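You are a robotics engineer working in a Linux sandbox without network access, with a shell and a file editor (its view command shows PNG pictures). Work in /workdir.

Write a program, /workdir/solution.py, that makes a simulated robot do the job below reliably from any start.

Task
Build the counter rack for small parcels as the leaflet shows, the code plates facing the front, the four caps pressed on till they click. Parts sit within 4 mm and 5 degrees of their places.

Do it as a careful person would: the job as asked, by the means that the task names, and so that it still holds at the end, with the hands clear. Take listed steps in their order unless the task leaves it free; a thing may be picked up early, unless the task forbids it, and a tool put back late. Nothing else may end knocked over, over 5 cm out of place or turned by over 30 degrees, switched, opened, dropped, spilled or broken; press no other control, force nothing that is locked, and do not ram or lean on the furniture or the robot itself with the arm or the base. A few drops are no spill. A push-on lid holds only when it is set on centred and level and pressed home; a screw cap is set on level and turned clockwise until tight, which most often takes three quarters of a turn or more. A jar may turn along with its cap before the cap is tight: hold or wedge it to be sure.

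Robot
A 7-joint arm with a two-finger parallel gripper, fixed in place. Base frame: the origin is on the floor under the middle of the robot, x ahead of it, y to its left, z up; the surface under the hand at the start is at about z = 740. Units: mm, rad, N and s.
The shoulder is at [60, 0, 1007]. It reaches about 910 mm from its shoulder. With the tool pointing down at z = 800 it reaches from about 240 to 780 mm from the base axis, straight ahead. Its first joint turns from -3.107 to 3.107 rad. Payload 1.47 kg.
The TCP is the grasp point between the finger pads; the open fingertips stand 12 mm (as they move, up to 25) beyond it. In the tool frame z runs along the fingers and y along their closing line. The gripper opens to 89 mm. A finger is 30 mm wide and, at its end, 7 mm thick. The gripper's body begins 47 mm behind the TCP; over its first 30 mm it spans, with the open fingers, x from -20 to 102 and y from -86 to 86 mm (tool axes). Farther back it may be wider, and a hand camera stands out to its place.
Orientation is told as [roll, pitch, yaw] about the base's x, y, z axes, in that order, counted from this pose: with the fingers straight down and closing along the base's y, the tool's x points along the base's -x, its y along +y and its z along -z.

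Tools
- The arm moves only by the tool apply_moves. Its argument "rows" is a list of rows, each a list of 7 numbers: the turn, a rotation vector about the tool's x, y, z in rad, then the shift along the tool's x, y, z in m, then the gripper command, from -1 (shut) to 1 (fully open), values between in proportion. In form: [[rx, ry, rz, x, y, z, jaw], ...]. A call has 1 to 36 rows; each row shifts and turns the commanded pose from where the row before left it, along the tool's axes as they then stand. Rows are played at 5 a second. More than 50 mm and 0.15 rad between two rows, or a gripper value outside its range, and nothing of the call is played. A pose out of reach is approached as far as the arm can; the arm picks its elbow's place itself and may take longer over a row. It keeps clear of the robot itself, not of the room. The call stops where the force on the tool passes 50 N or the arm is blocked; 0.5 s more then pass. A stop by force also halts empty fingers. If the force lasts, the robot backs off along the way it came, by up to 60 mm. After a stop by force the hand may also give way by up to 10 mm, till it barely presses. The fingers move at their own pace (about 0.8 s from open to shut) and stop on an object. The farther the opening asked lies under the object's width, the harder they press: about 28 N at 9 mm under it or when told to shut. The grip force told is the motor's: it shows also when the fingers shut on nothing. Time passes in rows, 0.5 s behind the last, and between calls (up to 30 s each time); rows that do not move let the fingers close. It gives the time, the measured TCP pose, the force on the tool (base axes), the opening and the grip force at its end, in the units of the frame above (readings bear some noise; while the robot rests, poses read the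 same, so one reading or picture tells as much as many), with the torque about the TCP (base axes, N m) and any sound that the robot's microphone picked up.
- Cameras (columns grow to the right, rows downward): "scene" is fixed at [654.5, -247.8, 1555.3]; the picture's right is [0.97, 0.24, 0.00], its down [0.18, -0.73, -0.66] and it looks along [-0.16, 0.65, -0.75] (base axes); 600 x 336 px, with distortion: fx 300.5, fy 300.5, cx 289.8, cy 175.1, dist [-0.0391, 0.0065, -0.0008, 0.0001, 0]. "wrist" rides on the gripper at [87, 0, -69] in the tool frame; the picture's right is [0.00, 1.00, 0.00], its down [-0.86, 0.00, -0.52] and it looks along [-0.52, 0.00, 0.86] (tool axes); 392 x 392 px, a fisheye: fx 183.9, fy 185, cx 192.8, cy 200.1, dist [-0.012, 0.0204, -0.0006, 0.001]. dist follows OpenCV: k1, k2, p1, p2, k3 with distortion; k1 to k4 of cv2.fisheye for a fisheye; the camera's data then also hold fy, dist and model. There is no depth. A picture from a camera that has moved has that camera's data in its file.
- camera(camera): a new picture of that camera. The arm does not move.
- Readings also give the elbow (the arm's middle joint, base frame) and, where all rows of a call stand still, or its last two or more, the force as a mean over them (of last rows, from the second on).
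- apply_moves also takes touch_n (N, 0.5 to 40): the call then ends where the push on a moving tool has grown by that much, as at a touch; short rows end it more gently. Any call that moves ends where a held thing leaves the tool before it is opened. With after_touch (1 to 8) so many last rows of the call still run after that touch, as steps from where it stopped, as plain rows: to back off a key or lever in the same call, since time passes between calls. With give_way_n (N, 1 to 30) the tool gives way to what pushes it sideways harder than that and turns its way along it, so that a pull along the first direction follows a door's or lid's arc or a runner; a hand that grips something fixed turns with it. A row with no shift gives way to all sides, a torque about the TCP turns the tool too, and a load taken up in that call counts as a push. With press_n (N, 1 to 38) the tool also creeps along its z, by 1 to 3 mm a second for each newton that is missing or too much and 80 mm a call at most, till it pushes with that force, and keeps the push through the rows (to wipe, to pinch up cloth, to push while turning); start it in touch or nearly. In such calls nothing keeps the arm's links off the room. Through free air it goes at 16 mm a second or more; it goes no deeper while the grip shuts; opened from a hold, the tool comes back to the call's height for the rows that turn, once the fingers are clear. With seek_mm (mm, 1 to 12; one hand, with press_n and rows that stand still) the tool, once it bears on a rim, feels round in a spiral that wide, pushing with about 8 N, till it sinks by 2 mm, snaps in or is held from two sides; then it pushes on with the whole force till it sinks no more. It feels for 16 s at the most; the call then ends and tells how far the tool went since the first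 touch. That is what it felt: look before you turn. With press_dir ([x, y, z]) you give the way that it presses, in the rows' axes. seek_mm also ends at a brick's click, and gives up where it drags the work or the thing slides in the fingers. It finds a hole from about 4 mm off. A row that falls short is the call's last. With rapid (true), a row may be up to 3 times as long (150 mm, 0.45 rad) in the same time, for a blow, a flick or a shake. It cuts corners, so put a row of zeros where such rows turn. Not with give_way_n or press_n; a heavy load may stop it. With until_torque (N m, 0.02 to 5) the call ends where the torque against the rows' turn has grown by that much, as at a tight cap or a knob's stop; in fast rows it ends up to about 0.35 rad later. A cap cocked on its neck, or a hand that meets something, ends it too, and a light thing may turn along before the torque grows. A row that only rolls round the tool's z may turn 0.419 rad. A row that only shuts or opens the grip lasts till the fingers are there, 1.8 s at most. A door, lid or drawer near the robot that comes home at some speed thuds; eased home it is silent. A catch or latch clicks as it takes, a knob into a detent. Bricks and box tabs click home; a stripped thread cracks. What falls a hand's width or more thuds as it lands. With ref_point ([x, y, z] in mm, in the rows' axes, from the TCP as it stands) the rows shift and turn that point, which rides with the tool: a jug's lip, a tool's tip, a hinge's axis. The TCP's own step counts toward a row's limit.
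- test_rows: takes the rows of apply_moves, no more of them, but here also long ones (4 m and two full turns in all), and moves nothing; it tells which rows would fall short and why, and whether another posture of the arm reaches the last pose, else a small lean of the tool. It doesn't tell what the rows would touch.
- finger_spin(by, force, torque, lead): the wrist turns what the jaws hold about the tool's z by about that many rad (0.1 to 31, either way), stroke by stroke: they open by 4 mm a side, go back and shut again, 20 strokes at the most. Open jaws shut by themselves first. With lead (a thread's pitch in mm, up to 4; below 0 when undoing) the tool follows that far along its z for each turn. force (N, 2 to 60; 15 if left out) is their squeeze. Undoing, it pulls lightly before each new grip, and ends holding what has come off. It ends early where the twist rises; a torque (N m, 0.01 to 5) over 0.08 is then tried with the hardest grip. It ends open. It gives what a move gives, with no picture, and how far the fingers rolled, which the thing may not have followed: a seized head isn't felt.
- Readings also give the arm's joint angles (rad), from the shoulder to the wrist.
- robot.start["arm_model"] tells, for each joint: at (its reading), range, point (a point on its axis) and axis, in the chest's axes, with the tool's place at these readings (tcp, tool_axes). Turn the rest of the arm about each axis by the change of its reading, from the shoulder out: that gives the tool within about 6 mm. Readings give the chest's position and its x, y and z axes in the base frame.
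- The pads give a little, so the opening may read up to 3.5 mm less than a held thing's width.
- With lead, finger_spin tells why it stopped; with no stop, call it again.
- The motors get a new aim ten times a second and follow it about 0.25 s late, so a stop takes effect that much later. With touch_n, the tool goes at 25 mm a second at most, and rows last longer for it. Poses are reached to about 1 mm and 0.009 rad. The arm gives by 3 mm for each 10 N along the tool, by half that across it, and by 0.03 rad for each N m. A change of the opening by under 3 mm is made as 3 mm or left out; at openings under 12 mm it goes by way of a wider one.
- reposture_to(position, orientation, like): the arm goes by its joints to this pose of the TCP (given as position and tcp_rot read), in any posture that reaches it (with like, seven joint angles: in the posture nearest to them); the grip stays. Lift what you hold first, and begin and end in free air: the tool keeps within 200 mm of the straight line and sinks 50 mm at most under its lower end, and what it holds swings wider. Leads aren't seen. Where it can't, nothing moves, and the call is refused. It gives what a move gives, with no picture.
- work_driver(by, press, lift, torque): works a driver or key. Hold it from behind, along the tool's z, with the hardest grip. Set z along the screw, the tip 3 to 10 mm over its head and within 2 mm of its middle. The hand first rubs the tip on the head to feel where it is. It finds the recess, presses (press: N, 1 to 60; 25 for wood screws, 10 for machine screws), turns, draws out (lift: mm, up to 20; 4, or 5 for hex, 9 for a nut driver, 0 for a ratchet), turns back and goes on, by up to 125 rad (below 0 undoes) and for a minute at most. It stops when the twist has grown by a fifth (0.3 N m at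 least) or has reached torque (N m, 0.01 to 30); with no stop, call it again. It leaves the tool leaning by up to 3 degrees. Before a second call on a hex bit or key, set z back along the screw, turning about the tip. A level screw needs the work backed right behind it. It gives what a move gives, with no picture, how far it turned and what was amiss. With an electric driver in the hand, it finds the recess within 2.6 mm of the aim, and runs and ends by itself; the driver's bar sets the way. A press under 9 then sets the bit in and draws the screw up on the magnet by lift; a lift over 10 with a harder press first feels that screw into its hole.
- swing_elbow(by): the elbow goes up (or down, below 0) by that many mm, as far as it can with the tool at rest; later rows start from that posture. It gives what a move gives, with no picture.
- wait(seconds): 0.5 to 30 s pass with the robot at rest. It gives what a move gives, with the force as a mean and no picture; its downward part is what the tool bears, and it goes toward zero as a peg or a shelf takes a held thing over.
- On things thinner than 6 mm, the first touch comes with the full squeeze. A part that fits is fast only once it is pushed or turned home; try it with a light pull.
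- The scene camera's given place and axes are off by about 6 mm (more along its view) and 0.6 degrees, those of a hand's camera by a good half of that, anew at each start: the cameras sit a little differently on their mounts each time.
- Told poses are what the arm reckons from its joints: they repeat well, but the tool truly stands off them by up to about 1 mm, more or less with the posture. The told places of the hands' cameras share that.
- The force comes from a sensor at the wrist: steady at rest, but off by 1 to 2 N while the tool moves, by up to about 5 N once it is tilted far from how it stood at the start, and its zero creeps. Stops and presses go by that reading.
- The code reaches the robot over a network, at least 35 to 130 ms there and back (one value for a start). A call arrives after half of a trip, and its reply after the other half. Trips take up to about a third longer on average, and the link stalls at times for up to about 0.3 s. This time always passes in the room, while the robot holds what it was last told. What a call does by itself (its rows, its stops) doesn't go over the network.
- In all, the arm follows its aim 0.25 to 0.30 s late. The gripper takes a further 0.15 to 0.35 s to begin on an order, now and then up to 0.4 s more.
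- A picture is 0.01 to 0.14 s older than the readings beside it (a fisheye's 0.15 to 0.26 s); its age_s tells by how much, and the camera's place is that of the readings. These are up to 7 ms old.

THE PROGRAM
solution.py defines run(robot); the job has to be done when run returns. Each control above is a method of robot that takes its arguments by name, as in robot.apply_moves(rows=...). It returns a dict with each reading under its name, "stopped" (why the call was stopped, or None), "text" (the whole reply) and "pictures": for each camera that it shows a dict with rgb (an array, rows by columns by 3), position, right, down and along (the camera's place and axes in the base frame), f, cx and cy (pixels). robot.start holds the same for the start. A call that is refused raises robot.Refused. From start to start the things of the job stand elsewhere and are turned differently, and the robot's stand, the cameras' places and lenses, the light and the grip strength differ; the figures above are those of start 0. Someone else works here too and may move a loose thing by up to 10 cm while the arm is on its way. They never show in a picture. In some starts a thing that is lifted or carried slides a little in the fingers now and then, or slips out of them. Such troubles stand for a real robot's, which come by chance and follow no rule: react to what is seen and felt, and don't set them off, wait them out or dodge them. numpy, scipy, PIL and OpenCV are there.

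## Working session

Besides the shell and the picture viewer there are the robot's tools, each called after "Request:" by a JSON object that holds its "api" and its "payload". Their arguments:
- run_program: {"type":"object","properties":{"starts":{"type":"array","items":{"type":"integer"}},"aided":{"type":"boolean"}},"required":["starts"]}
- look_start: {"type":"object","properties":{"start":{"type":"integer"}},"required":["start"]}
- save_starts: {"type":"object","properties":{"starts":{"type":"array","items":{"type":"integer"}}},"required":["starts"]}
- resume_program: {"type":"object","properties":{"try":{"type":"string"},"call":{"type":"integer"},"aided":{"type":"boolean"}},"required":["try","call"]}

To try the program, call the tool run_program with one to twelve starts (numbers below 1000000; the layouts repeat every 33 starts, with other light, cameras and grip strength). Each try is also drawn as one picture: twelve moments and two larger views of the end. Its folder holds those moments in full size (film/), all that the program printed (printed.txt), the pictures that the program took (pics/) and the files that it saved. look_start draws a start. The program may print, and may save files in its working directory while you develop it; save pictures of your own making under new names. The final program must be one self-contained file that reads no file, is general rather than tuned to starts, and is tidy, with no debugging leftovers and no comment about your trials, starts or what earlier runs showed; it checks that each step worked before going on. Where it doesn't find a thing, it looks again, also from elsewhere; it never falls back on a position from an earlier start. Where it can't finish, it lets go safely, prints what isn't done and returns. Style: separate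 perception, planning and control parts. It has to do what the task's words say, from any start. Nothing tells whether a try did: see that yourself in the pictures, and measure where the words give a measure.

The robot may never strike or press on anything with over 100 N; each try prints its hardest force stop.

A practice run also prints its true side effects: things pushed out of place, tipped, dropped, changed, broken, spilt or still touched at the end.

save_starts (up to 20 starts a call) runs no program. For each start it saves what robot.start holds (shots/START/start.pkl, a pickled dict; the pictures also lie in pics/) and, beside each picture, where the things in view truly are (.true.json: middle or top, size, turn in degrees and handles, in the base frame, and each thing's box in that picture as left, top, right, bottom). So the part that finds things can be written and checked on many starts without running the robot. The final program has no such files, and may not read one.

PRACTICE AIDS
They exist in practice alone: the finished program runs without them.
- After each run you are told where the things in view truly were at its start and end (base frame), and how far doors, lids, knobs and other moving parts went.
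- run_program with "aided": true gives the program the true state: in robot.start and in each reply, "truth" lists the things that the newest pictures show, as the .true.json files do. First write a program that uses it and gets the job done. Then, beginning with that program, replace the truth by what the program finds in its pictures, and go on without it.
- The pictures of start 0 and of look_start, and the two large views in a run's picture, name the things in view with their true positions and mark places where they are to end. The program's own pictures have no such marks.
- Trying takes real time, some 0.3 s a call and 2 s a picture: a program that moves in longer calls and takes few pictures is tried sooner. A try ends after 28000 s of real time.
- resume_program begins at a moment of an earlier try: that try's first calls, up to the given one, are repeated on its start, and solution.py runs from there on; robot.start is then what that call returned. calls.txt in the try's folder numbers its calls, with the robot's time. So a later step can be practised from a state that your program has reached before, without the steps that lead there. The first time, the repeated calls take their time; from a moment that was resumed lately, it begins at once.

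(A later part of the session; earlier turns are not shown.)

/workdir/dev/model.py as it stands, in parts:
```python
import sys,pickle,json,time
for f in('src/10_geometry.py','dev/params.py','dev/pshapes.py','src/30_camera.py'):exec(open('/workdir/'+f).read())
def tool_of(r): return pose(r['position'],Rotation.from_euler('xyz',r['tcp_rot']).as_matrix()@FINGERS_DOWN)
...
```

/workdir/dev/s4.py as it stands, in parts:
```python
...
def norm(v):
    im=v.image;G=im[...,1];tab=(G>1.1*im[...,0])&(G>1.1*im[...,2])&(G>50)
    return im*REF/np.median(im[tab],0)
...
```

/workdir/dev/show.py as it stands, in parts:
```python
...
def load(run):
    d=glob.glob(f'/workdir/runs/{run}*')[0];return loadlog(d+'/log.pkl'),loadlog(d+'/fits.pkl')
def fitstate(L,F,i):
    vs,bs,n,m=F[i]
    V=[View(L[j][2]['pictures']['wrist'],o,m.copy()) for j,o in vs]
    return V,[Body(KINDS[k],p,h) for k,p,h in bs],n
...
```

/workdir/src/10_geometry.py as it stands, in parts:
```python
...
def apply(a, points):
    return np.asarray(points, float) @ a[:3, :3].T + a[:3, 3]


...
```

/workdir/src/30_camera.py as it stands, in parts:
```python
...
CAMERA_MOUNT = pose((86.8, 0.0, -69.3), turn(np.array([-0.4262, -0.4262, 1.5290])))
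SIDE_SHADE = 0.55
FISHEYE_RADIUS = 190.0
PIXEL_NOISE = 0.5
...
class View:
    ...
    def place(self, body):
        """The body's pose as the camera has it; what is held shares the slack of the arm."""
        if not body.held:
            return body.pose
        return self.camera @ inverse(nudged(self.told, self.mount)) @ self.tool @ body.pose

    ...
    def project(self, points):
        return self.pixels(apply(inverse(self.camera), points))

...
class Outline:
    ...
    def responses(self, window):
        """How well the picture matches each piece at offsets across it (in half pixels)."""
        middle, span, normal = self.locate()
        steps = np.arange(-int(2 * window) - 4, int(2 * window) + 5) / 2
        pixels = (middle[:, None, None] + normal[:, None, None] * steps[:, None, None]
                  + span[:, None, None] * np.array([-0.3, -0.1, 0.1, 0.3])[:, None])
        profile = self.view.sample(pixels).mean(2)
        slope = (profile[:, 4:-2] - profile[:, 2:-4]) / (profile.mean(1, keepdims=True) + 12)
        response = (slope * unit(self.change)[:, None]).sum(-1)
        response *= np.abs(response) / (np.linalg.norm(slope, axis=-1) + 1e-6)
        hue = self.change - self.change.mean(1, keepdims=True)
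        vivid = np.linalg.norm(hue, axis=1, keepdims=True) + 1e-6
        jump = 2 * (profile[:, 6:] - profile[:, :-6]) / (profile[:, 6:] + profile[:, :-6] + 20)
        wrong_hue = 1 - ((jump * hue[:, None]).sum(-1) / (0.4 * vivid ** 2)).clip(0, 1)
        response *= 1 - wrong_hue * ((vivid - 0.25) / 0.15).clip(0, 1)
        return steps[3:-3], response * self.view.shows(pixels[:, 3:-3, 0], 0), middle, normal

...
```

```bash
cd /workdir && cat src/70_arm* src/80_job* dev/dbg.py dev/common.py dev/show.py dev/z3.py
```

```text
# ======================================================================================
# Control: the arm and the hand
# ======================================================================================


class Arm:
    """Moves the tool through poses and takes pictures, all in the frame of the wrist camera."""

    def __init__(self, robot):
        self.robot = robot
        self.reading = robot.start
        self.mount = np.zeros(6)
        self.offsets = []
        self.heard = ""
        self.jaw = self.opening
        self.view_of(robot.start["pictures"]["wrist"])
        self.aim = self.tool

    @property
    def offset(self):
        """From the arm's own reckoning to the one that goes with its pictures."""
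        return np.median(self.offsets[-9:], axis=0)

    @property
    def tool(self):
        rotation = Rotation.from_euler("xyz", self.reading["tcp_rot"]).as_matrix() @ FINGERS_DOWN
        return pose(self.reading["position"] + self.offset, rotation)

    @property
    def opening(self):
        return self.reading["grip_width"]

    @property
    def force(self):
        return np.array(self.reading.get("mean force", self.reading["force"]))

    def view_of(self, picture):
        view = View(picture, self.opening, self.mount)
        self.offsets.append(view.tool[:3, 3] - self.reading["position"])
        return view

    def look(self):
        before = self.offset
        view = self.view_of(self.robot.camera(camera="wrist")["pictures"]["wrist"])
        self.aim = shifted(self.aim, self.offset - before)
        return view

    def note(self, reply):
        self.reading = reply
        self.heard += " " + str(reply.get("heard", ""))
        return reply["stopped"]

    def reposture(self, tool, joints):
        orientation = Rotation.from_matrix(tool[:3, :3] @ FINGERS_DOWN).as_euler("xyz")
        stopped = self.note(self.robot.reposture_to(position=(tool[:3, 3] - self.offset).tolist(),
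                                                    orientation=orientation.tolist(), like=joints.tolist()))
        self.aim = self.tool if stopped else tool
        return stopped

    def follow(self, tools, step=45.0, rest=1, **options):
        """Goes through the poses, at most `step` mm a row; returns why it stopped, or None."""
        path = [self.aim]
        for tool in tools:
            start = path[-1]
            distance, angle = gap(start, tool)
            count = int(np.ceil(max(distance / step, angle / 0.14, 1e-6)))
            path += [between(start, tool, (k + 1) / count) for k in range(count)]
        path += [path[-1]] * rest
        for first in range(0, len(path) - 1, 36):
            leg = path[first:first + 37]
            twists = [twist_between(a, b) for a, b in zip(leg, leg[1:])]
            jaw = float(np.clip(2 * self.jaw / MAX_OPENING - 1, -1, 1))
            rows = [[*twist[3:].tolist(), *(twist[:3] / 1000).tolist(), jaw] for twist in twists]
            stopped = self.note(self.robot.apply_moves(rows=rows, **options))
            distance, angle = gap(leg[-1], self.tool)
            if stopped or distance > 6 or angle > 0.04:
                self.aim = self.tool
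                return stopped or "fell short"
            self.aim = between(leg[-1], self.tool, 0.4 if np.linalg.norm(self.force) < 2 else 0)
        return None

    def set_jaw(self, opening):
        self.jaw = opening
        self.follow([], rest=5)

# ======================================================================================
# Control: the job
# ======================================================================================


class Trouble(Exception):
    """A step did not go as planned."""


class Job:
    """Builds the rack, step by step."""

    def __init__(self, robot):
        self.arm = Arm(robot)
        self.planner = Planner(Kinematics(robot.start))
        self.scene = Scene()
        self.steps = leaflet_steps()
        self.base = self.held = self.grasp = None

    # ---- moving -------------------------------------------------------------------------

    def hand_points(self):
        points = hand_shape(round(max(self.arm.opening, self.arm.jaw))).skin
        return np.r_[points, apply(self.held.pose, self.held.shape.skin)] if self.held else points

    def move(self, tools, **options):
        stopped = self.arm.follow(tools, **options)
        if stopped:
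            raise Trouble(f"the arm was stopped: {stopped}")

    def travel(self, goal):
        legs = self.planner.route(self.arm.aim, goal, self.scene.bodies, self.hand_points())
        if legs is None:
            raise Trouble("no free way")
        self.move([tool for leg in legs for tool in leg + leg[-1:]])

    def look_from(self, tool):
        self.travel(tool)
        return self.arm.look()

    # ---- finding ------------------------------------------------------------------------

    def overview(self):
        """Pictures straight down from an arc over the table."""
        bearings = np.radians([-28, 2, 32, 60, 88])
        if self.planner.kinematics.bearing(self.arm.aim) > bearings[2]:
            bearings = bearings[::-1]
        views = []
        for bearing in bearings:
            tool = self.planner.tools([bearing, 500, 1150, np.pi / 2, 0.54, 0])[0]
            views.append(self.look_from(tool @ pose(-CAMERA_MOUNT[:3, 3])))
        return views

    def survey(self):
        scene = self.scene
        self.arm.set_jaw(MAX_OPENING)
        top = TopMap(self.overview())
        scene.table = top.table
        for kind in (BASE, LEAFLET, TRAY, STAND):
            if not scene.find(top, kind):
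                raise Trouble(f"the {kind.name} was not found")
        self.base = scene.of(BASE)[0]
        views = self.calibrate(top.views)
        scene.bodies = [self.base]
        top = TopMap(views, scene.table)
        for kind in (LEAFLET, TRAY, PANEL, FRONT_BEAM, REAR_BEAM, WIRE_BACK, STAND):
            if not scene.find(top, kind):
                raise Trouble(f"the {kind.name} was not found")
        scene.find(top, CAP, 4)
        tray = scene.of(TRAY)[0]
        for kind, (x, y) in zip((GREEN_PLATE, PURPLE_PLATE), TRAY_POCKETS):
            scene.bodies.append(Body(kind, tray.pose @ flat_pose(x, y, TRAY_DECK)))

    def calibrate(self, overview):
        """Looks at the base from all round to learn the camera's mount and which side is the front."""
        bearing, radius = self.planner.state(self.base.pose @ pose(rotation=FINGERS_DOWN))[:2]
        relief, views = Relief(self.scene.bodies, 26), []
        for yaw in (-2.3, -0.8, 0.8, 2.3):
            tool = self.planner.tools([bearing, min(radius, 620), 860, np.pi + yaw, 0, 0])[0]
            views.append(self.look_from(relief.lifted(tool, self.hand_points(), 16)))
        around = self.scene.without(self.base)
        calibrate(views + nearest_views(overview, self.base), around, self.base)
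        sides = [Body(BASE, self.base.pose @ side) for side in (np.eye(4), HALF_TURN)]
        self.base.pose = max(sides, key=lambda side: fit(views, around, [Freedom(side, STANDING)])[0]).pose
        if calibrate(views + nearest_views(overview, self.base), around, self.base) < GOOD_SHARE:
            raise Trouble("the base is not where it was seen")
        return overview + views

    # ---- one part -----------------------------------------------------------------------

    def seated(self):
        return [step.part for step in self.steps if step.part]

    def rise(self, part, seat):
        """How far over its seat the part is clear of everything."""
        return 6 - Relief(self.scene.without(part), 8).clearance(seat, part.shape.skin)

    def plan(self, part, step):
        seat = step.target(self.base)
        goals = [seat @ symmetry for symmetry in part.kind.symmetries]
        return self.planner.grasp(part, part.kind.grips, goals, self.rise(part, seat), self.scene.bodies)

    def choose(self, step):
        loose = [part for part in self.scene.of(step.kind) if part not in self.seated()]
        if not loose:
            raise Trouble(f"no {step.kind.name} is left")
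        return min(loose, key=lambda part: self.plan(part, step)[0] + np.linalg.norm(part.middle - self.base.middle) / 500)

    def take(self, part, step):
        arm = self.arm
        for _ in range(3):
            grasp = self.plan(part, step)[1]
            if grasp is None:
                raise Trouble(f"the {part.kind.name} cannot be gripped where it is")
            before = part.pose
            arm.jaw = grasp.opening
            view = self.look_from(grasp.withdrawn(part.pose, Planner.HOVER))
            spread = ASKEW if part.kind is PANEL else IN_SLOT if part.pose[2, 3] > TABLE_Z + 3 else rough(part.kind)
            if refine([view], self.scene.bodies, part, spread) < GOOD_SHARE:
                raise Trouble(f"the {part.kind.name} is not where it was seen")
            distance, angle = gap(before, part.pose)
            if distance < 5 and angle < 0.06:
                break
        goal = part.pose @ grasp.tool
        self.move([grasp.withdrawn(part.pose, 8)], step=20)
        if arm.follow([goal], step=5, touch_n=5) and gap(arm.tool, goal)[0] > 3.5:
            raise Trouble(f"the fingers met something on the way to the {part.kind.name}")
        arm.set_jaw(0)
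        if abs(arm.opening - grasp.grip.width + 1) > 3.5:
            raise Trouble(f"the {part.kind.name} is not between the fingers")
        lift = self.rise(part, part.pose) + 4
        part.pose, part.held = grasp.between_pads(inverse(arm.tool) @ part.pose), True
        self.held, self.grasp = part, grasp
        self.move([shifted(arm.aim, Z * lift)], step=12)

    def align(self, step, views):
        """Fits the rack and the held part in the pictures; returns the tool pose that seats the part."""
        part, bodies = self.held, self.scene.bodies
        before = self.base.pose
        share = refine(views, bodies, self.base, STANDING)
        for seated in self.seated():
            seated.pose = self.base.pose @ inverse(before) @ seated.pose
        if share < GOOD_SHARE:
            raise Trouble("the base is not where it was seen")
        if step.supports:
            fit(views, bodies, [Freedom(self.base, SETTLED)] + [Freedom(s.part, SEATED) for s in step.supports])
        part.pose = self.grasp.between_pads(part.pose)
        if refine(views[-1:], bodies, part, IN_HAND, self.grasp.pads) < 0.25:
            raise Trouble(f"the {part.kind.name} is not seen in the hand")
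        return step.target(self.base) @ self.grasp.symmetry @ inverse(part.pose)

    def put(self, step):
        arm, part = self.arm, self.held
        seat = step.target(self.base) @ self.grasp.symmetry
        goal, rise = seat @ inverse(part.pose), self.rise(part, seat)
        aside = goal[:3, 1] * -np.sign(goal[:2, 1] @ goal[:2, 3]) * 30
        above = Relief(self.scene.bodies, 12).lifted(shifted(goal, Z * rise + aside), self.hand_points(), 12)
        views = [self.look_from(above)]
        goal = self.align(step, views)
        self.move([shifted(goal, Z * (above[2, 3] - goal[2, 3])), shifted(goal, Z * rise)], step=15)
        for offset in ((0, 0), (0, 0), (0, 1.2), (0, -1.2), (1.5, 0), (-1.5, 0)):
            if arm.tool[2, 3] - goal[2, 3] > step.entry + 10:
                arm.follow([shifted(goal, Z * (step.entry + 6))], step=5, touch_n=4)
            goal = self.align(step, views + [arm.look()]) @ pose((*offset, 0))
            self.move([shifted(goal, Z * (step.entry + 4))], step=6)
            if self.lower(step, goal):
                break
            self.move([shifted(arm.aim, Z * (goal[2, 3] + step.entry + 6 - arm.aim[2, 3]))], step=10)
        else:
            raise Trouble(f"the {part.kind.name} does not go into its place")
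        self.let_go(step)

    def lower(self, step, goal):
        """Lowers the held part to its seat by feel; returns whether it got there."""
        arm = self.arm
        arm.heard = ""
        for force, pace in ((3, 4), (12, 2)):
            arm.follow([shifted(goal, -Z * 7)], step=pace, touch_n=force)
            height = arm.tool[2, 3] - goal[2, 3]
            if height < 2:
                break
        if step.kind is CAP and height < 6 and "snap" not in arm.heard:
            arm.follow([shifted(goal, -Z * 25)], step=2, touch_n=22)
        return "snap" in arm.heard if step.kind is CAP else height < 3.5

    def let_go(self, step):
        arm, part, grasp = self.arm, self.held, self.grasp
        arm.jaw = grasp.release
        part.pose, part.held, self.held = arm.tool @ part.pose, False, None
        step.part, step.symmetry = part, grasp.symmetry
        arm.set_jaw(grasp.release)
        self.move([arm.aim @ pose(-Z * (grasp.depth + 25) / np.cos(grasp.tilt))], step=15)
        view = arm.look()
        shares = fit([view], self.scene.bodies, [Freedom(part, SEATED), Freedom(self.base, SETTLED)])
        distance, angle = gap(self.base.pose @ step.seat @ step.symmetry, part.pose)
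        if shares[0] < 0.3 or distance > 4 or angle > 0.08:
            raise Trouble(f"the {part.kind.name} does not sit in its place")

    def run(self):
        self.survey()
        for step in self.steps:
            part = self.choose(step)
            self.take(part, step)
            self.put(step)
        self.travel(self.planner.tools([0.7, 380, 1080, np.pi, 0, 0])[0])


def run(robot):
    Job(robot).run()


# ---- development hooks ----
import pickle as _pickle, traceback as _tb, time as _time
np.set_printoptions(precision=1,suppress=True,linewidth=200)
_LOG=[];_FITS=[];_G={}
def _p(*a):
    _LOG.append(f"[{len(_G['rec'].log)-1:3d} {_G['job'].arm.reading.get('clock',0):5.0f}] "+' '.join(str(x) for x in a))
class _Rec:
    def __init__(s,robot): s._r=robot;s.start=robot.start;s.Refused=robot.Refused;s.log=[('start',{},robot.start)]
    def __getattr__(s,name):
        f=getattr(s._r,name)
        def call(**kw):
            r=f(**kw);s.log.append((name,kw,r));return r
        return call
def _tw(t): return '('+' '.join(f'{v:.1f}' for v in t[:3])+' | '+' '.join(f'{v:.1f}' for v in np.degrees(t[3:]))+')'
_fit=fit
def fit(views,scene,freedoms,*a,**k):
    r=_fit(views,scene,freedoms,*a,**k)
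    if _G.get('verbose'):
        _FITS.append(([(v.index,round(v.opening)) for v in views],[(b.kind.name,b.pose,b.held) for b in list(dict.fromkeys([f.body for f in freedoms]+list(scene)))],len(freedoms),views[0].mount.copy()))
        _p(f'  fit#{len(_FITS)-1}',*[f"{f.body.kind.name}{'*'*f.body.held} {s:.2f} {_tw(f.twist)};" for f,s in zip(freedoms,r)])
    return r
_vi=View.__init__
def _vinit(s,picture,opening,mount):
    _vi(s,picture,opening,mount);s.index=len(_G['rec'].log)-1;s.opening=opening
View.__init__=_vinit
_follow=Arm.follow
def _fol(s,tools,**k):
    r=_follow(s,tools,**k)
    if _G.get('verbose') and (r or 'touch_n' in k):
        _p('  follow',k,'stop:',str(r)[:90],'left',_tw(twist_between(tools[-1],s.tool)) if len(tools) else '','F',s.force,'w',s.opening,s.reading.get('heard',''))
    return r
Arm.follow=_fol
def _wrap(cls,name,after):
    f=getattr(cls,name)
    def g(s,*a,**k):
        r=f(s,*a,**k);after(s,r,*a,**k);return r
    setattr(cls,name,g)
def _aft_survey(s,r):
    _G['verbose']=True;_p('mount',_tw(s.arm.mount),'offset',s.arm.offset)
    for b in s.scene.bodies:
        if b.kind not in(DIVIDER,POST): _p('   ',b.kind.name,b.middle,round(np.degrees(yaw_of(b.pose)),1),round(np.degrees(lean_of(b.pose)),1))
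_wrap(Job,'survey',_aft_survey)
_wrap(Job,'take',lambda s,r,*a,**k:_p('TOOK',s.held.kind.name,'tilt',round(np.degrees(s.grasp.tilt)),'depth',s.grasp.depth,'open',s.grasp.opening,'w',s.arm.opening,'F',s.arm.force,'q',np.array(s.arm.reading['joint angles'])[[2,6]]))
_wrap(Job,'lower',lambda s,r,step,goal:_p('LOWER',step.kind.name,r,'height %.1f'%(s.arm.tool[2,3]-goal[2,3]),'z in base %.1f'%(inverse(s.base.pose)@s.arm.tool@s.held.pose)[2,3],'q',np.array(s.arm.reading['joint angles'])[[2,6]],s.arm.heard.strip()))
_wrap(Job,'let_go',lambda s,r,step:_p('SEATED',step.kind.name,_tw(twist_between(s.base.pose@step.seat,step.part.pose@inverse(step.symmetry)))))
_ti=Trouble.__init__
def _tinit(s,*a):
    _ti(s,*a);_p('TROUBLE',*a);_G.setdefault('troubles',[]).append(str(a[0])[:70])
Trouble.__init__=_tinit
_ji=Job.__init__
def _jinit(s,robot):
    _G['job']=s;_ji(s,robot)
Job.__init__=_jinit
_run=run
def run(robot):
    _G['rec']=rec=_Rec(robot);t=_time.process_time()
    try: _run(rec)
    except Exception as e:
        _LOG.append(_tb.format_exc());print('EXC',repr(e)[:200])
    j=_G['job']
    print('seated',sum(bool(s.part) for s in j.steps),'calls',len(rec.log),'cpu',round(_time.process_time()-t),'troubles',_G.get('troubles',[])[:6])
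    open('log.txt','w').write('\n'.join(_LOG)+'\n')
    _pickle.dump(rec.log,open('log.pkl','wb'));_pickle.dump(_FITS,open('fits.pkl','wb'))
import sys,pickle,glob,json,os,time
sys.path.insert(0,'/workdir')
src=''.join(open(f).read() for f in sorted(glob.glob('/workdir/src/*.py')))
exec(compile(src,'/workdir/dev/_all.py','exec'));open('/workdir/dev/_all.py','w').write(src)
np.set_printoptions(precision=2,suppress=True,linewidth=170)
def loadlog(p): return pickle.load(open(p,'rb'))
def save(img,name,scale=1):
    img=np.clip(img,0,255).astype(np.uint8)
    if scale!=1: img=cv2.resize(img,None,fx=scale,fy=scale,interpolation=cv2.INTER_CUBIC)
    cv2.imwrite('/workdir/dev/'+name,img[...,::-1] if img.ndim==3 else img)
def tile(imgs,cols):
    h=max(i.shape[0] for i in imgs);w=max(i.shape[1] for i in imgs)
    rows=-(-len(imgs)//cols);out=np.zeros((rows*h,cols*w,3),np.float32)
    for k,i in enumerate(imgs):
        if i.ndim==2:i=np.repeat(i[...,None],3,2)
        out[k//cols*h:k//cols*h+i.shape[0],k%cols*w:k%cols*w+i.shape[1]]=i
    return out
def survey_views(n):
    L=loadlog(f'/workdir/runs/009_start{n}/log.pkl');m=np.zeros(6)
    return [View(l[2]['pictures']['wrist'],89,m) for l in L if l[0]=='camera' and l[1]['camera']=='wrist'],L
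SURV=(1,3,6,11,12,13,19,22,25,27,28,30)
def truth_of(L):
    T={}
    for l in L:
        for t in l[2].get('truth') or []:
            T[(t['name'],tuple(np.round(np.array(t['centre'])/3)))]=t
    return list(T.values())
def from_truth(T):
    B=[]
    for t in T:
        n=t['name'];c=t['centre'];y=np.radians(t['yaw']);z=t['foot_top_z'][0]
        sh={'rack base':BASE,'rack post':POST,'front beam':FRONT_BEAM,'rear beam':REAR_BEAM,'shelf panel':PANEL,'wire back':WIRE_BACK,'shelf divider':DIVIDER,'code plate':GREEN_PLATE,'post cap':CAP}.get(n)
        if sh is None: continue
        p=flat_pose(c[0],c[1],z,y);mid=(sh.shape.low+sh.shape.high)/2
        if n=='shelf panel':p[2,3]=c[2]-9.5
        p=p@pose((-mid[0],-mid[1],0))
        B.append(Body(sh,p))
    return B
def draw(view,bodies,sc=2,crop=None,show=None,gain=1.3):
    img=cv2.resize(np.clip(view.image*gain,0,255).astype(np.uint8),None,fx=sc,fy=sc,interpolation=cv2.INTER_CUBIC)
    for b in (bodies if show is None else show):
        o=Outline(view,b,bodies)
        if not len(o):continue
        o.agreement();m,s,_=o.locate();good=o.strength*np.exp(-(o.offset/.9)**4)>.5
        for a,d,g in zip(m,s,good):
            p,q=(((a+k*d*.3+.5)*sc-.5)*16 for k in(-1,1))
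            cv2.line(img,tuple(int(v) for v in p),tuple(int(v) for v in q),(0,255,255) if g else (255,0,255),1,cv2.LINE_AA,4)
    if crop: img=img[crop[1]*sc:crop[3]*sc,crop[0]*sc:crop[2]*sc]
    return img

def compare(b,B):
    """error of body b against the nearest true one of its kind: dx,dy,dz,dyaw(deg)"""
    k=GREEN_PLATE if b.kind is PURPLE_PLATE else b.kind
    T=[t for t in B if t.kind is k]
    if not T: return None
    t=min(T,key=lambda t:np.linalg.norm(t.middle-b.middle));n=len(b.kind.symmetries)
    d=(np.degrees(yaw_of(b.pose)-yaw_of(t.pose))+180/n)%(360/n)-180/n
    return np.r_[b.middle-t.middle,d]
# usage: show.py RUN fit# [fit#...]   (overlay of the last view of each fit; 'p12' = plain picture of call 12)
exec(open('/workdir/dev/common.py').read())
KINDS={k.name:k for k in globals().copy().values() if isinstance(k,Kind)}
def load(run):
    d=glob.glob(f'/workdir/runs/{run}*')[0];return loadlog(d+'/log.pkl'),loadlog(d+'/fits.pkl')
def fitstate(L,F,i):
    vs,bs,n,m=F[i]
    V=[View(L[j][2]['pictures']['wrist'],o,m.copy()) for j,o in vs]
    return V,[Body(KINDS[k],p,h) for k,p,h in bs],n
if __name__=='__main__':
    L,F=load(sys.argv[1]);out=[];sc=int(os.environ.get('SC',2));crop=eval(os.environ.get('CROP','(0,20,392,330)'))
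    for a in sys.argv[2:]:
        if a[0]=='p':
            im=list(L[int(a[1:])][2]['pictures'].values())[-1]['rgb'].astype(np.float32)*1.3
            out.append(cv2.resize(im,None,fx=sc,fy=sc,interpolation=cv2.INTER_CUBIC)[crop[1]*sc:crop[3]*sc,crop[0]*sc:crop[2]*sc]);continue
        V,B,n=fitstate(L,F,int(a));out.append(draw(V[-1],B,sc,crop,B[:n]))
    save(tile(out,int(os.environ.get('COLS',2))),'a.png')
exec(open('/workdir/dev/show.py').read().split("if __name__")[0])
L,F=load('012');out=[]
for i in (2,4,8,10,12,16):
    V,B,n=fitstate(L,F,i);b=B[0]
    g=Grasp(b.kind.grips[0],b.kind.grips[0].depths[0],0,0)
    if (g.tool@b.pose)[0,0]<0:g=Grasp(b.kind.grips[0],b.kind.grips[0].depths[0],np.pi,0)
    b.pose=inverse(g.tool);s=refine(V,B,b,IN_HAND,g.pads)
    t=twist_between(inverse(g.tool)@g.pads,b.pose@g.pads);print(i,round(s,2),t[:3],np.degrees(t[3:]))
    out.append(draw(V[0],B,3,(140,60,250,330),[b]))
    # finger symmetry
    v=V[0];res=[]
    for P in ((15,0,18),(15,0,5),(18,0,-20)):
        c=v.project(apply(v.place(v.hand),np.array(P,float)));d=np.arange(-45,45.1,.25)
        pr=v.sample(np.stack([c[0]+d,c[1]+0*d],-1)).mean(1);gr=np.gradient(pr)
        l=d[:150][gr[:150].argmin()];r=d[-150:][gr[-150:].argmax()];res.append((l,r,(l+r)/2))
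    print('    fingers',res)
save(tile(out,6),'a.png')
```

View /workdir/start0/pics/000_scene.png

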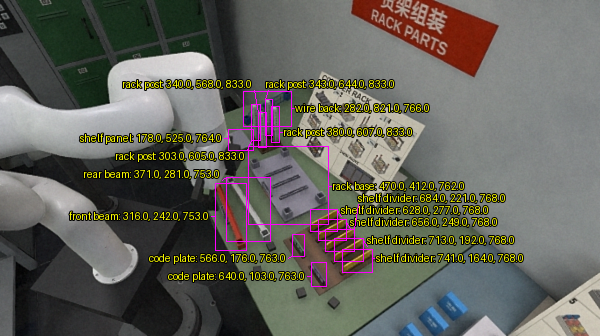

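```bash
cd /workdir && python dev/z3.py && cat runs/012_start0/log.txt | cut -c1-220
```

```text
2 0.79 [-0.73  0.19 -0.37] [0.   0.96 0.04]
    fingers [(np.float64(-13.25), np.float64(14.5), np.float64(0.625)), (np.float64(-24.25), np.float64(24.75), np.float64(0.25)), (np.float64(-33.25), np.float64(36.0), np.float64(1.375))]
4 0.57 [-1.13  0.11 -0.65] [-0.02 -0.02  0.02]
    fingers [(np.float64(-13.5), np.float64(14.5), np.float64(0.5)), (np.float64(-24.25), np.float64(24.75), np.float64(0.25)), (np.float64(-33.25), np.float64(35.75), np.float64(1.25))]
8 0.59 [-0.04 -0.25 -1.66] [-0.05  0.19 -0.04]
    fingers [(np.float64(-36.5), np.float64(34.5), np.float64(-1.0)), (np.float64(-33.25), np.float64(24.75), np.float64(-4.25)), (np.float64(-32.25), np.float64(18.75), np.float64(-6.75))]
10 0.54 [ 0.23 -0.38 -1.05] [ 0.02  1.11 -0.1 ]
    fingers [(np.float64(-12.5), np.float64(13.5), np.float64(0.5)), (np.float64(-23.25), np.float64(24.75), np.float64(0.75)), (np.float64(-32.0), np.float64(19.0), np.float64(-6.5))]
12 0.52 [ 1.76 -0.3   0.37] [ 0.01 -0.18 -0.1 ]
    fingers [(np.float64(-12.5), np.float64(12.5), np.float64(0.0)), (np.float64(-23.25), np.float64(25.0), np.float64(0.875)), (np.float64(-32.25), np.float64(18.75), np.float64(-6.75))]
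16 0.56 [ 1.75 -0.26  0.36] [-0.01 -0.28 -0.08]
    fingers [(np.float64(-12.5), np.float64(13.75), np.float64(0.625)), (np.float64(-23.25), np.float64(23.75), np.float64(0.25)), (np.float64(-32.0), np.float64(18.0), np.float64(-7.0))]
[ 20    46] mount (2.2 -1.8 -1.7 | -0.2 0.1 -0.1) offset [-0.  -1.  -0.1]
[ 20    46]     base [471.3 410.2 761.8] -47.5 0.1
[ 20    46]     leaflet [652.3 563.4 872.5] -34.7 0.0
[ 20    46]     tray [656.6 190.5 747.2] -45.2 0.0
[ 20    46]     shelf panel [179.  523.4 763.1] 44.9 0.5
[ 20    46]     front beam [316.8 240.6 753.1] -50.9 0.0
[ 20    46]     rear beam [371.4 279.5 753. ] -44.6 0.0
[ 20    46]     wire back [283. 818. 766.] 60.2 0.0
[ 20    46]     stand [342.8 604.2 753.7] 134.8 0.0
[ 20    46]     cap [695.8  38.7 747.1] 56.7 0.0
[ 20    46]     cap [471.4  76.8 747.2] 25.4 0.0
[ 20    46]     cap [605.5  44.3 747.1] 35.7 0.0
[ 20    46]     cap [488.3 158.3 747.1] 38.7 0.0
[ 20    46]     green code plate [566.3 174.1 762.9] -45.2 0.0
[ 20    46]     purple code plate [639.7 100.3 763. ] -45.2 0.0
[ 22    68]   fit#0 green code plate 0.76 (-0.0 0.5 0.0 | -0.1 0.1 -0.0);
[ 24    71]   follow {'step': 5, 'touch_n': 5} stop: None left (0.5 -0.2 -0.1 | 0.0 -0.2 0.0) F [ 0.2 -0.2  0.1] w 25.7 
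[ 26    74] TOOK green code plate tilt 0 depth 17 open 26 w 3.9 F [ 0.  -0.2 -0.2] q [ 0.8 -1.6]
[ 28    78]   fit#1 base 0.79 (0.2 0.8 0.2 | -0.0 -0.0 -0.1);
[ 28    78]   fit#2 green code plate* 0.71 (-1.0 0.1 0.5 | -0.0 -1.6 0.0);
[ 30    80]   fit#3 base 0.82 (0.2 -0.2 0.1 | -0.1 -0.0 0.0);
[ 30    80]   fit#4 green code plate* 0.60 (-0.2 0.1 0.5 | -0.0 0.1 0.0);
[ 32    84]   follow {'step': 4, 'touch_n': 3} stop: stopped in row 6: the force on the tool changed by as much as was asked; the commanded pos left (-0.7 -0.5 -6.3 | -0.0 0.1 -0.3) F [ 0.5 -0.2  0.9] w 3.9 
[ 32    84] LOWER green code plate True height -0.7 z in base 15.3 q [ 0.9 -1.1] 
[ 35    88]   fit#5 green code plate 0.45 (-0.6 0.6 -0.1 | -0.1 -0.1 -0.2); base 0.82 (-0.1 -0.0 -0.2 | -0.0 -0.0 0.0);
[ 35    88] SEATED green code plate (0.3 0.1 -0.6 | 0.0 -0.0 0.0)
[ 37    92]   fit#6 divider 0.67 (0.5 1.1 -0.0 | -0.2 0.1 0.2);
[ 39    96]   follow {'step': 5, 'touch_n': 5} stop: None left (0.0 0.1 0.2 | -0.0 0.0 0.2) F [-0.5  0.1  0. ] w 26.1 
[ 41    99] TOOK divider tilt 0 depth 22 open 25 w 2.7 F [ 0.1  0.1 -0.1] q [ 0.5 -0.1]
[ 43   103]   fit#7 base 0.80 (0.2 -0.3 0.4 | 0.0 0.0 0.1);
[ 43   103]   fit#8 divider* 0.64 (1.4 -0.1 -0.5 | -0.0 0.2 -0.1);
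[ 45   105]   fit#9 base 0.80 (0.0 -0.1 0.1 | 0.0 0.0 -0.0);
[ 45   105]   fit#10 divider* 0.57 (3.6 -0.1 -0.3 | -0.0 1.0 -0.1);
[ 47   108]   follow {'step': 4, 'touch_n': 3} stop: stopped in row 3: the force on the tool changed by as much as was asked; the commanded pos left (0.3 -0.1 -17.6 | -0.1 0.2 -0.2) F [-0.1  0.1  0.3] w 2.7 
[ 48   110]   follow {'step': 2, 'touch_n': 12} stop: stopped in row 9: the force on the tool changed by as much as was asked; the commanded pos left (2.1 -0.2 -11.8 | 0.1 -0.4 0.2) F [-0.7 -0.3  1.3] w 2.7 
[ 48   110] LOWER divider False height 4.8 z in base 20.7 q [0.5 0.4] 
[ 50   112]   fit#11 base 0.80 (-0.0 -0.1 -0.0 | 0.0 -0.0 0.0);
[ 50   112]   fit#12 divider* 0.56 (0.9 -0.1 -0.2 | -0.0 1.1 -0.1);
[ 52   115]   follow {'step': 4, 'touch_n': 3} stop: stopped in row 5: the force on the tool changed by as much as was asked; the commanded pos left (0.2 -0.1 -12.4 | -0.1 -0.1 0.3) F [-0.5  0.   1. ] w 2.7 
[ 53   117]   follow {'step': 2, 'touch_n': 12} stop: stopped in row 6: the force on the tool changed by as much as was asked; the commanded pos left (0.5 0.0 -12.1 | -0.2 0.5 -0.1) F [-0.2 -0.6  0.8] w 2.7 
[ 53   117] LOWER divider False height 5.0 z in base 21.1 q [0.5 0.4] 
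[ 55   118]   fit#13 base 0.81 (0.1 0.2 -0.1 | 0.0 0.0 -0.0);
[ 55   118]   fit#14 divider* 0.54 (0.4 -0.1 -0.5 | -0.0 0.4 -0.1);
[ 57   122]   follow {'step': 4, 'touch_n': 3} stop: stopped in row 5: the force on the tool changed by as much as was asked; the commanded pos left (-0.3 -0.8 -13.3 | 0.2 -0.3 -0.2) F [-1.7  2.1 -0.3] w 2.7 
[ 58   124]   follow {'step': 2, 'touch_n': 12} stop: stopped in row 6: the force on the tool changed by as much as was asked; the commanded pos left (-1.1 -0.8 -12.6 | 0.2 0.3 -0.2) F [-2.2  1.8  0.8] w 2.7 
[ 58   124] LOWER divider False height 5.6 z in base 21.7 q [0.5 0.4] 
[ 60   125]   fit#15 base 0.79 (-0.1 0.0 0.0 | 0.0 -0.0 0.0);
[ 60   125]   fit#16 divider* 0.64 (2.5 0.0 1.1 | 0.0 0.1 0.0);
[ 62   128]   follow {'step': 4, 'touch_n': 3} stop: stopped in row 5: the force on the tool changed by as much as was asked; the commanded pos left (-0.7 0.8 -11.8 | -0.1 -0.1 0.1) F [ 0.  -0.6  0.6] w 2.7 
[ 63   130]   follow {'step': 2, 'touch_n': 12} stop: stopped in row 5: the force on the tool changed by as much as was asked; the commanded pos left (0.2 0.7 -12.1 | -0.1 0.1 0.1) F [-0.5 -1.2  1.3] w 2.7 
[ 63   130] LOWER divider False height 5.0 z in base 21.0 q [0.5 0.4] 
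[ 65   131]   fit#17 base 0.82 (0.1 0.0 -0.0 | 0.0 -0.0 -0.0);
[ 65   131]   fit#18 divider* 0.52 (-1.6 -0.1 -1.1 | -0.0 1.0 -0.1);
[ 67   135]   follow {'step': 4, 'touch_n': 3} stop: stopped in row 4: the force on the tool changed by as much as was asked; the commanded pos left (-0.5 0.0 -14.2 | -0.1 -0.3 0.1) F [-0.2 -0.3  0.7] w 2.7 
[ 68   136]   follow {'step': 2, 'touch_n': 12} stop: stopped in row 6: the force on the tool changed by as much as was asked; the commanded pos left (-0.8 -0.4 -13.9 | 0.1 0.0 -0.0) F [-0.4 -1.1  1.4] w 2.7 
[ 68   136] LOWER divider False height 7.0 z in base 22.9 q [0.5 0.4] 
[ 70   138]   fit#19 base 0.79 (0.1 0.0 0.1 | 0.0 0.0 -0.0);
[ 70   138]   fit#20 divider* 0.54 (-0.0 -0.1 -0.0 | -0.0 0.1 -0.1);
[ 72   141]   follow {'step': 4, 'touch_n': 3} stop: stopped in row 4: the force on the tool changed by as much as was asked; the commanded pos left (-0.8 -0.4 -13.8 | 0.1 0.0 -0.0) F [-0.1 -0.4  0.5] w 2.7 
[ 73   142]   follow {'step': 2, 'touch_n': 12} stop: stopped in row 5: the force on the tool changed by as much as was asked; the commanded pos left (-0.8 0.2 -13.5 | 0.2 0.1 -0.2) F [-0.7 -0.3  1.4] w 2.7 
[ 73   142] LOWER divider False height 6.5 z in base 22.6 q [0.5 0.4] 
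[ 74   144] TROUBLE the divider does not go into its place
Traceback (most recent call last):
  File "solution.py", line 1418, in run
    try: _run(rec)
         ~~~~^^^^^
  File "solution.py", line 1359, in run
    Job(robot).run()
    ~~~~~~~~~~~~~~^^
  File "solution.py", line 1354, in run
    self.put(step)
    ~~~~~~~~^^^^^^
  File "solution.py", line 1320, in put
    raise Trouble(f"the {part.kind.name} does not go into its place")
<run_path>.Trouble: the divider does not go into its place
```

View /workdir/dev/a.png

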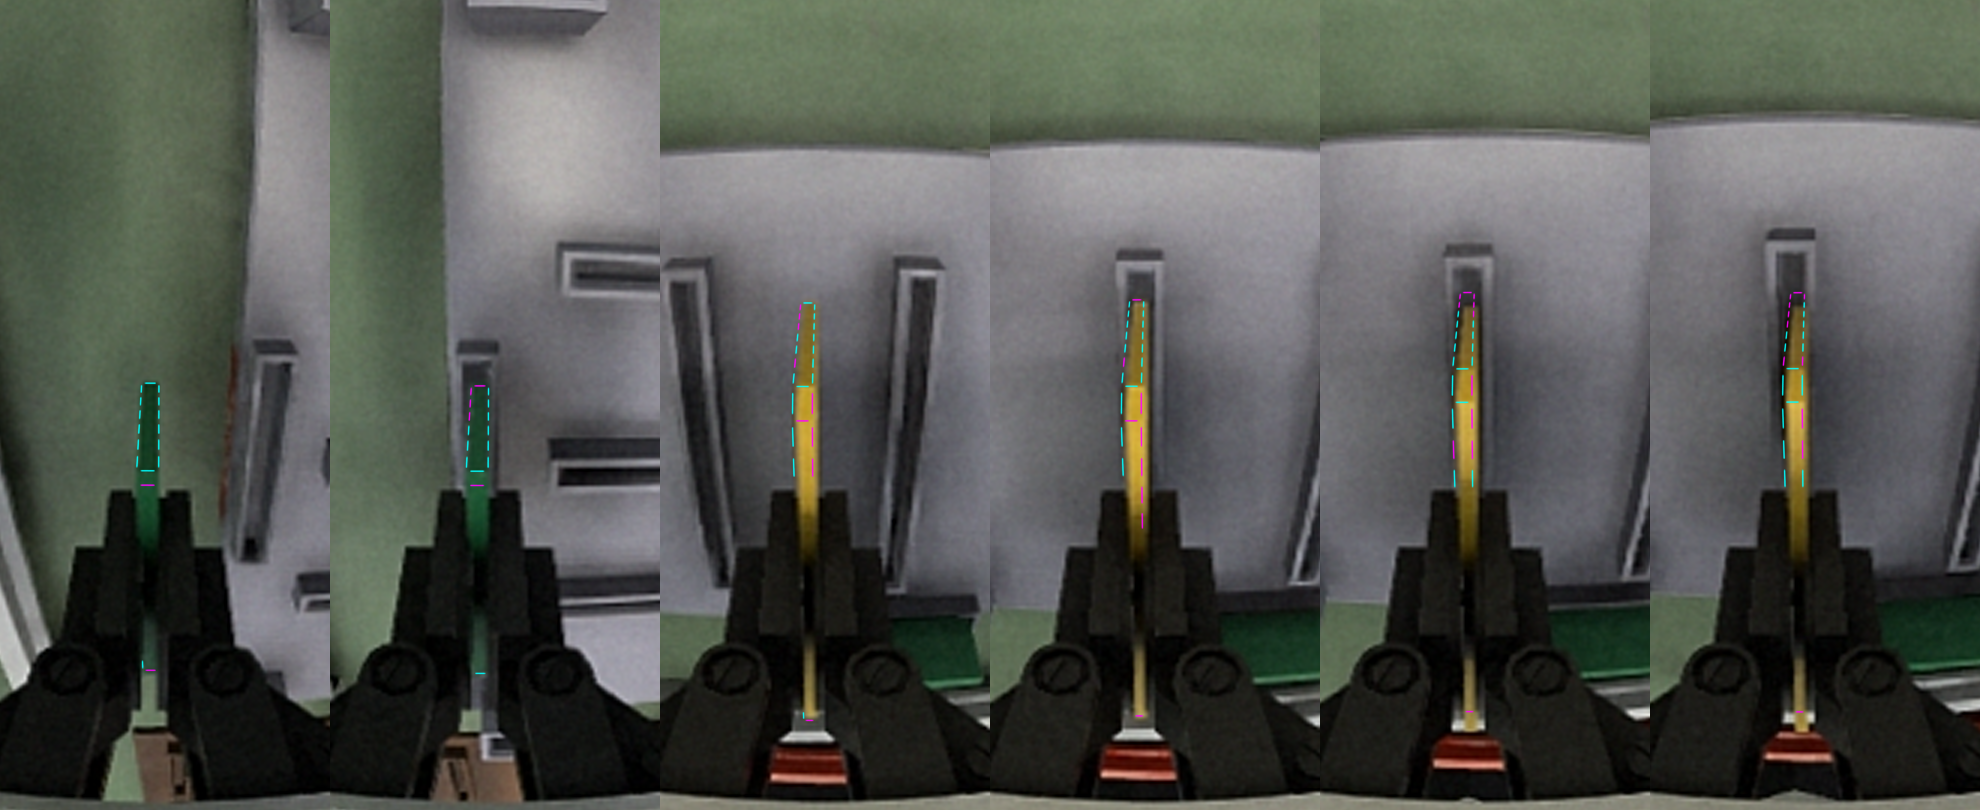

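```bash
cd /workdir && cat > dev/z4.py <<'E'
exec(open('/workdir/dev/show.py').read().split("if __name__")[0])
L,F=load('012')
V,B,n=fitstate(L,F,8);v=V[0]
np.set_printoptions(precision=0,linewidth=200)
for r in (170,180,200,210):
    im=v.image[r-2:r+3,180:200].mean(0)
    print(r);print(np.arange(180,200).astype(float));print(im.T);print(im@[.299,.587,.114])
print(v.centre, v.project(apply(v.place(v.hand),np.array([[50,0,3.],[50,0,45.],[15,0,25]]))).round(2).tolist())
E
python dev/z4.py
```

```text
170
[180. 181. 182. 183. 184. 185. 186. 187. 188. 189. 190. 191. 192. 193. 194. 195. 196. 197. 198. 199.]
[[76. 75. 77. 79. 79. 79. 84. 93. 94. 96. 96. 96. 92. 81. 79. 79. 79. 77. 78. 80.]
 [76. 74. 76. 79. 78. 76. 78. 81. 79. 79. 80. 83. 82. 76. 78. 79. 77. 76. 77. 79.]
 [79. 79. 81. 83. 81. 74. 64. 50. 35. 31. 32. 43. 60. 70. 81. 84. 83. 82. 82. 83.]]
[76. 75. 77. 79. 79. 76. 78. 81. 79. 79. 80. 82. 82. 77. 79. 80. 78. 77. 78. 80.]
180
[180. 181. 182. 183. 184. 185. 186. 187. 188. 189. 190. 191. 192. 193. 194. 195. 196. 197. 198. 199.]
[[ 67.  68.  70.  71.  69.  77.  90. 101. 101. 102. 100. 105.  94.  66.  67.  68.  69.  66.  66.  68.]
 [ 67.  68.  70.  70.  67.  72.  80.  85.  83.  83.  82.  89.  84.  62.  66.  69.  68.  65.  65.  67.]
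 [ 70.  72.  74.  74.  68.  61.  49.  37.  26.  25.  27.  46.  58.  54.  68.  73.  73.  70.  69.  71.]]
[67. 68. 70. 71. 68. 72. 79. 85. 82. 82. 81. 89. 84. 63. 66. 69. 69. 66. 65. 68.]
200
[180. 181. 182. 183. 184. 185. 186. 187. 188. 189. 190. 191. 192. 193. 194. 195. 196. 197. 198. 199.]
[[ 65.  66.  66.  67.  65. 113. 147. 153. 153. 152. 152. 140. 104.  55.  55.  55.  54.  53.  53.  54.]
 [ 65.  66.  66.  66.  59.  97. 121. 125. 125. 125. 127. 118.  91.  49.  53.  55.  54.  53.  53.  53.]
 [ 67.  68.  68.  66.  45.  56.  54.  42.  38.  38.  46.  57.  55.  39.  56.  60.  58.  57.  56.  57.]]
[ 65.  66.  66.  67.  59.  97. 121. 124. 123. 123. 125. 118.  91.  50.  54.  55.  55.  53.  53.  54.]
210
[180. 181. 182. 183. 184. 185. 186. 187. 188. 189. 190. 191. 192. 193. 194. 195. 196. 197. 198. 199.]
[[ 64.  62.  64.  66.  65.  98. 135. 154. 153. 152. 154. 138.  99.  52.  53.  54.  53.  54.  54.  52.]
 [ 63.  63.  65.  66.  59.  84. 112. 127. 124. 123. 127. 116.  85.  47.  52.  54.  53.  53.  52.  54.]
 [ 65.  64.  66.  66.  50.  52.  53.  50.  40.  40.  49.  54.  50.  37.  55.  59.  58.  57.  56.  57.]]
[ 64.  63.  65.  66.  60.  85. 112. 126. 123. 122. 126. 115.  85.  48.  53.  54.  54.  54.  53.  54.]
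[193. 200.] [[187.61, 190.27], [189.22, 159.76], [189.11, 221.71]]
```

```bash
cd /workdir && python - <<'E'
p='src/30_camera.py';s=open(p).read()
a=s.index("        slope = (profile[:, 4:-2]");b=s.index("        return steps[3:-3], response")
s=s[:a]+'''        light = profile @ LUMA
        slope = 1.7 * (light[:, 4:-2] - light[:, 2:-4]) / (light.mean(1, keepdims=True) + 12)
        hue = self.change - self.change.mean(1, keepdims=True)
        tint = np.linalg.norm(hue, axis=1, keepdims=True) + 1e-6
        jump = 2 * (profile[:, 6:] - profile[:, :-6]) / (profile[:, 6:] + profile[:, :-6] + 20)
        jump = (jump * hue[:, None]).sum(-1) / tint
        by_hue = (jump / (0.4 * tint)).clip(0, 1) * (np.abs(slope) + jump / 4)
        by_light = slope * np.sign(self.change @ LUMA)[:, None]
        response = by_light + (by_hue - by_light) * ((tint - 0.2) / 0.15).clip(0, 1)
'''+s[b:]
s=s.replace("SIDE_SHADE = 0.55\n","LUMA = np.array([0.299, 0.587, 0.114], np.float32)\nSIDE_SHADE = 0.55\n")
s=s.replace('''"""How well the picture matches each piece at offsets across it (in half pixels)."""''','''"""How well the picture matches each piece at offsets across it (in half pixels).

        Brightness places an edge sharply; where the two sides differ in hue, the hue tells if it is the right one.
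        """''')
open(p,'w').write(s)
E
python dev/z3.py | grep -v fingers; cat dev/s6.py
```

```text
2 0.79 [-0.74  0.21 -0.32] [-0.    1.    0.04]
4 0.74 [-0.6   0.14 -1.01] [-0.01  0.37  0.03]
8 0.85 [-0.36  0.28 -0.85] [-0.03  0.34  0.14]
10 0.85 [-0.19  0.28 -1.05] [-0.02  0.41  0.14]
12 0.75 [1.47 0.39 0.39] [ 0.03 -0.62  0.14]
16 0.77 [1.73 0.23 0.12] [ 0.   -0.51  0.11]
exec(open('/workdir/dev/common.py').read())
out=[]
J=Scene.judge
def judge(s,v,k,a):
    r=J(s,v,k,a);LOG.append(round(float(r[0]),2));return r
Scene.judge=judge
for n in ([int(a) for a in sys.argv[1:]] or SURV):
    V,L=survey_views(n);B=from_truth(truth_of(L));t=time.time()
    M=TopMap(V);S=Scene();print('---',n)
    for kind,w in((BASE,1),(LEAFLET,1),(TRAY,1),(PANEL,1),(FRONT_BEAM,1),(REAR_BEAM,1),(WIRE_BACK,1),(STAND,1),(CAP,4)):
        LOG=[];c=S.find(M,kind,w)
        if kind is BASE: fit(V,S.bodies,[Freedom(S.bodies[0],ROUGH)],MOUNT_SPREAD)
        k2={TRAY:DIVIDER,STAND:POST}.get(kind,kind)
        E=[compare(b,B) for b in S.of(k2)];E=[e for e in E if e is not None and (kind is not CAP or np.abs(e).max()<20)]
        print(kind.name[:6],c,LOG,np.abs(E).max(0).round() if E else '',end='; ')
    print(round(time.time()-t,1))
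    out.append(draw(nearest_views(V,S.of(BASE)[0],1)[0],S.bodies,1,crop=(0,0,392,320)))
save(tile(out,4),'a.png')
```

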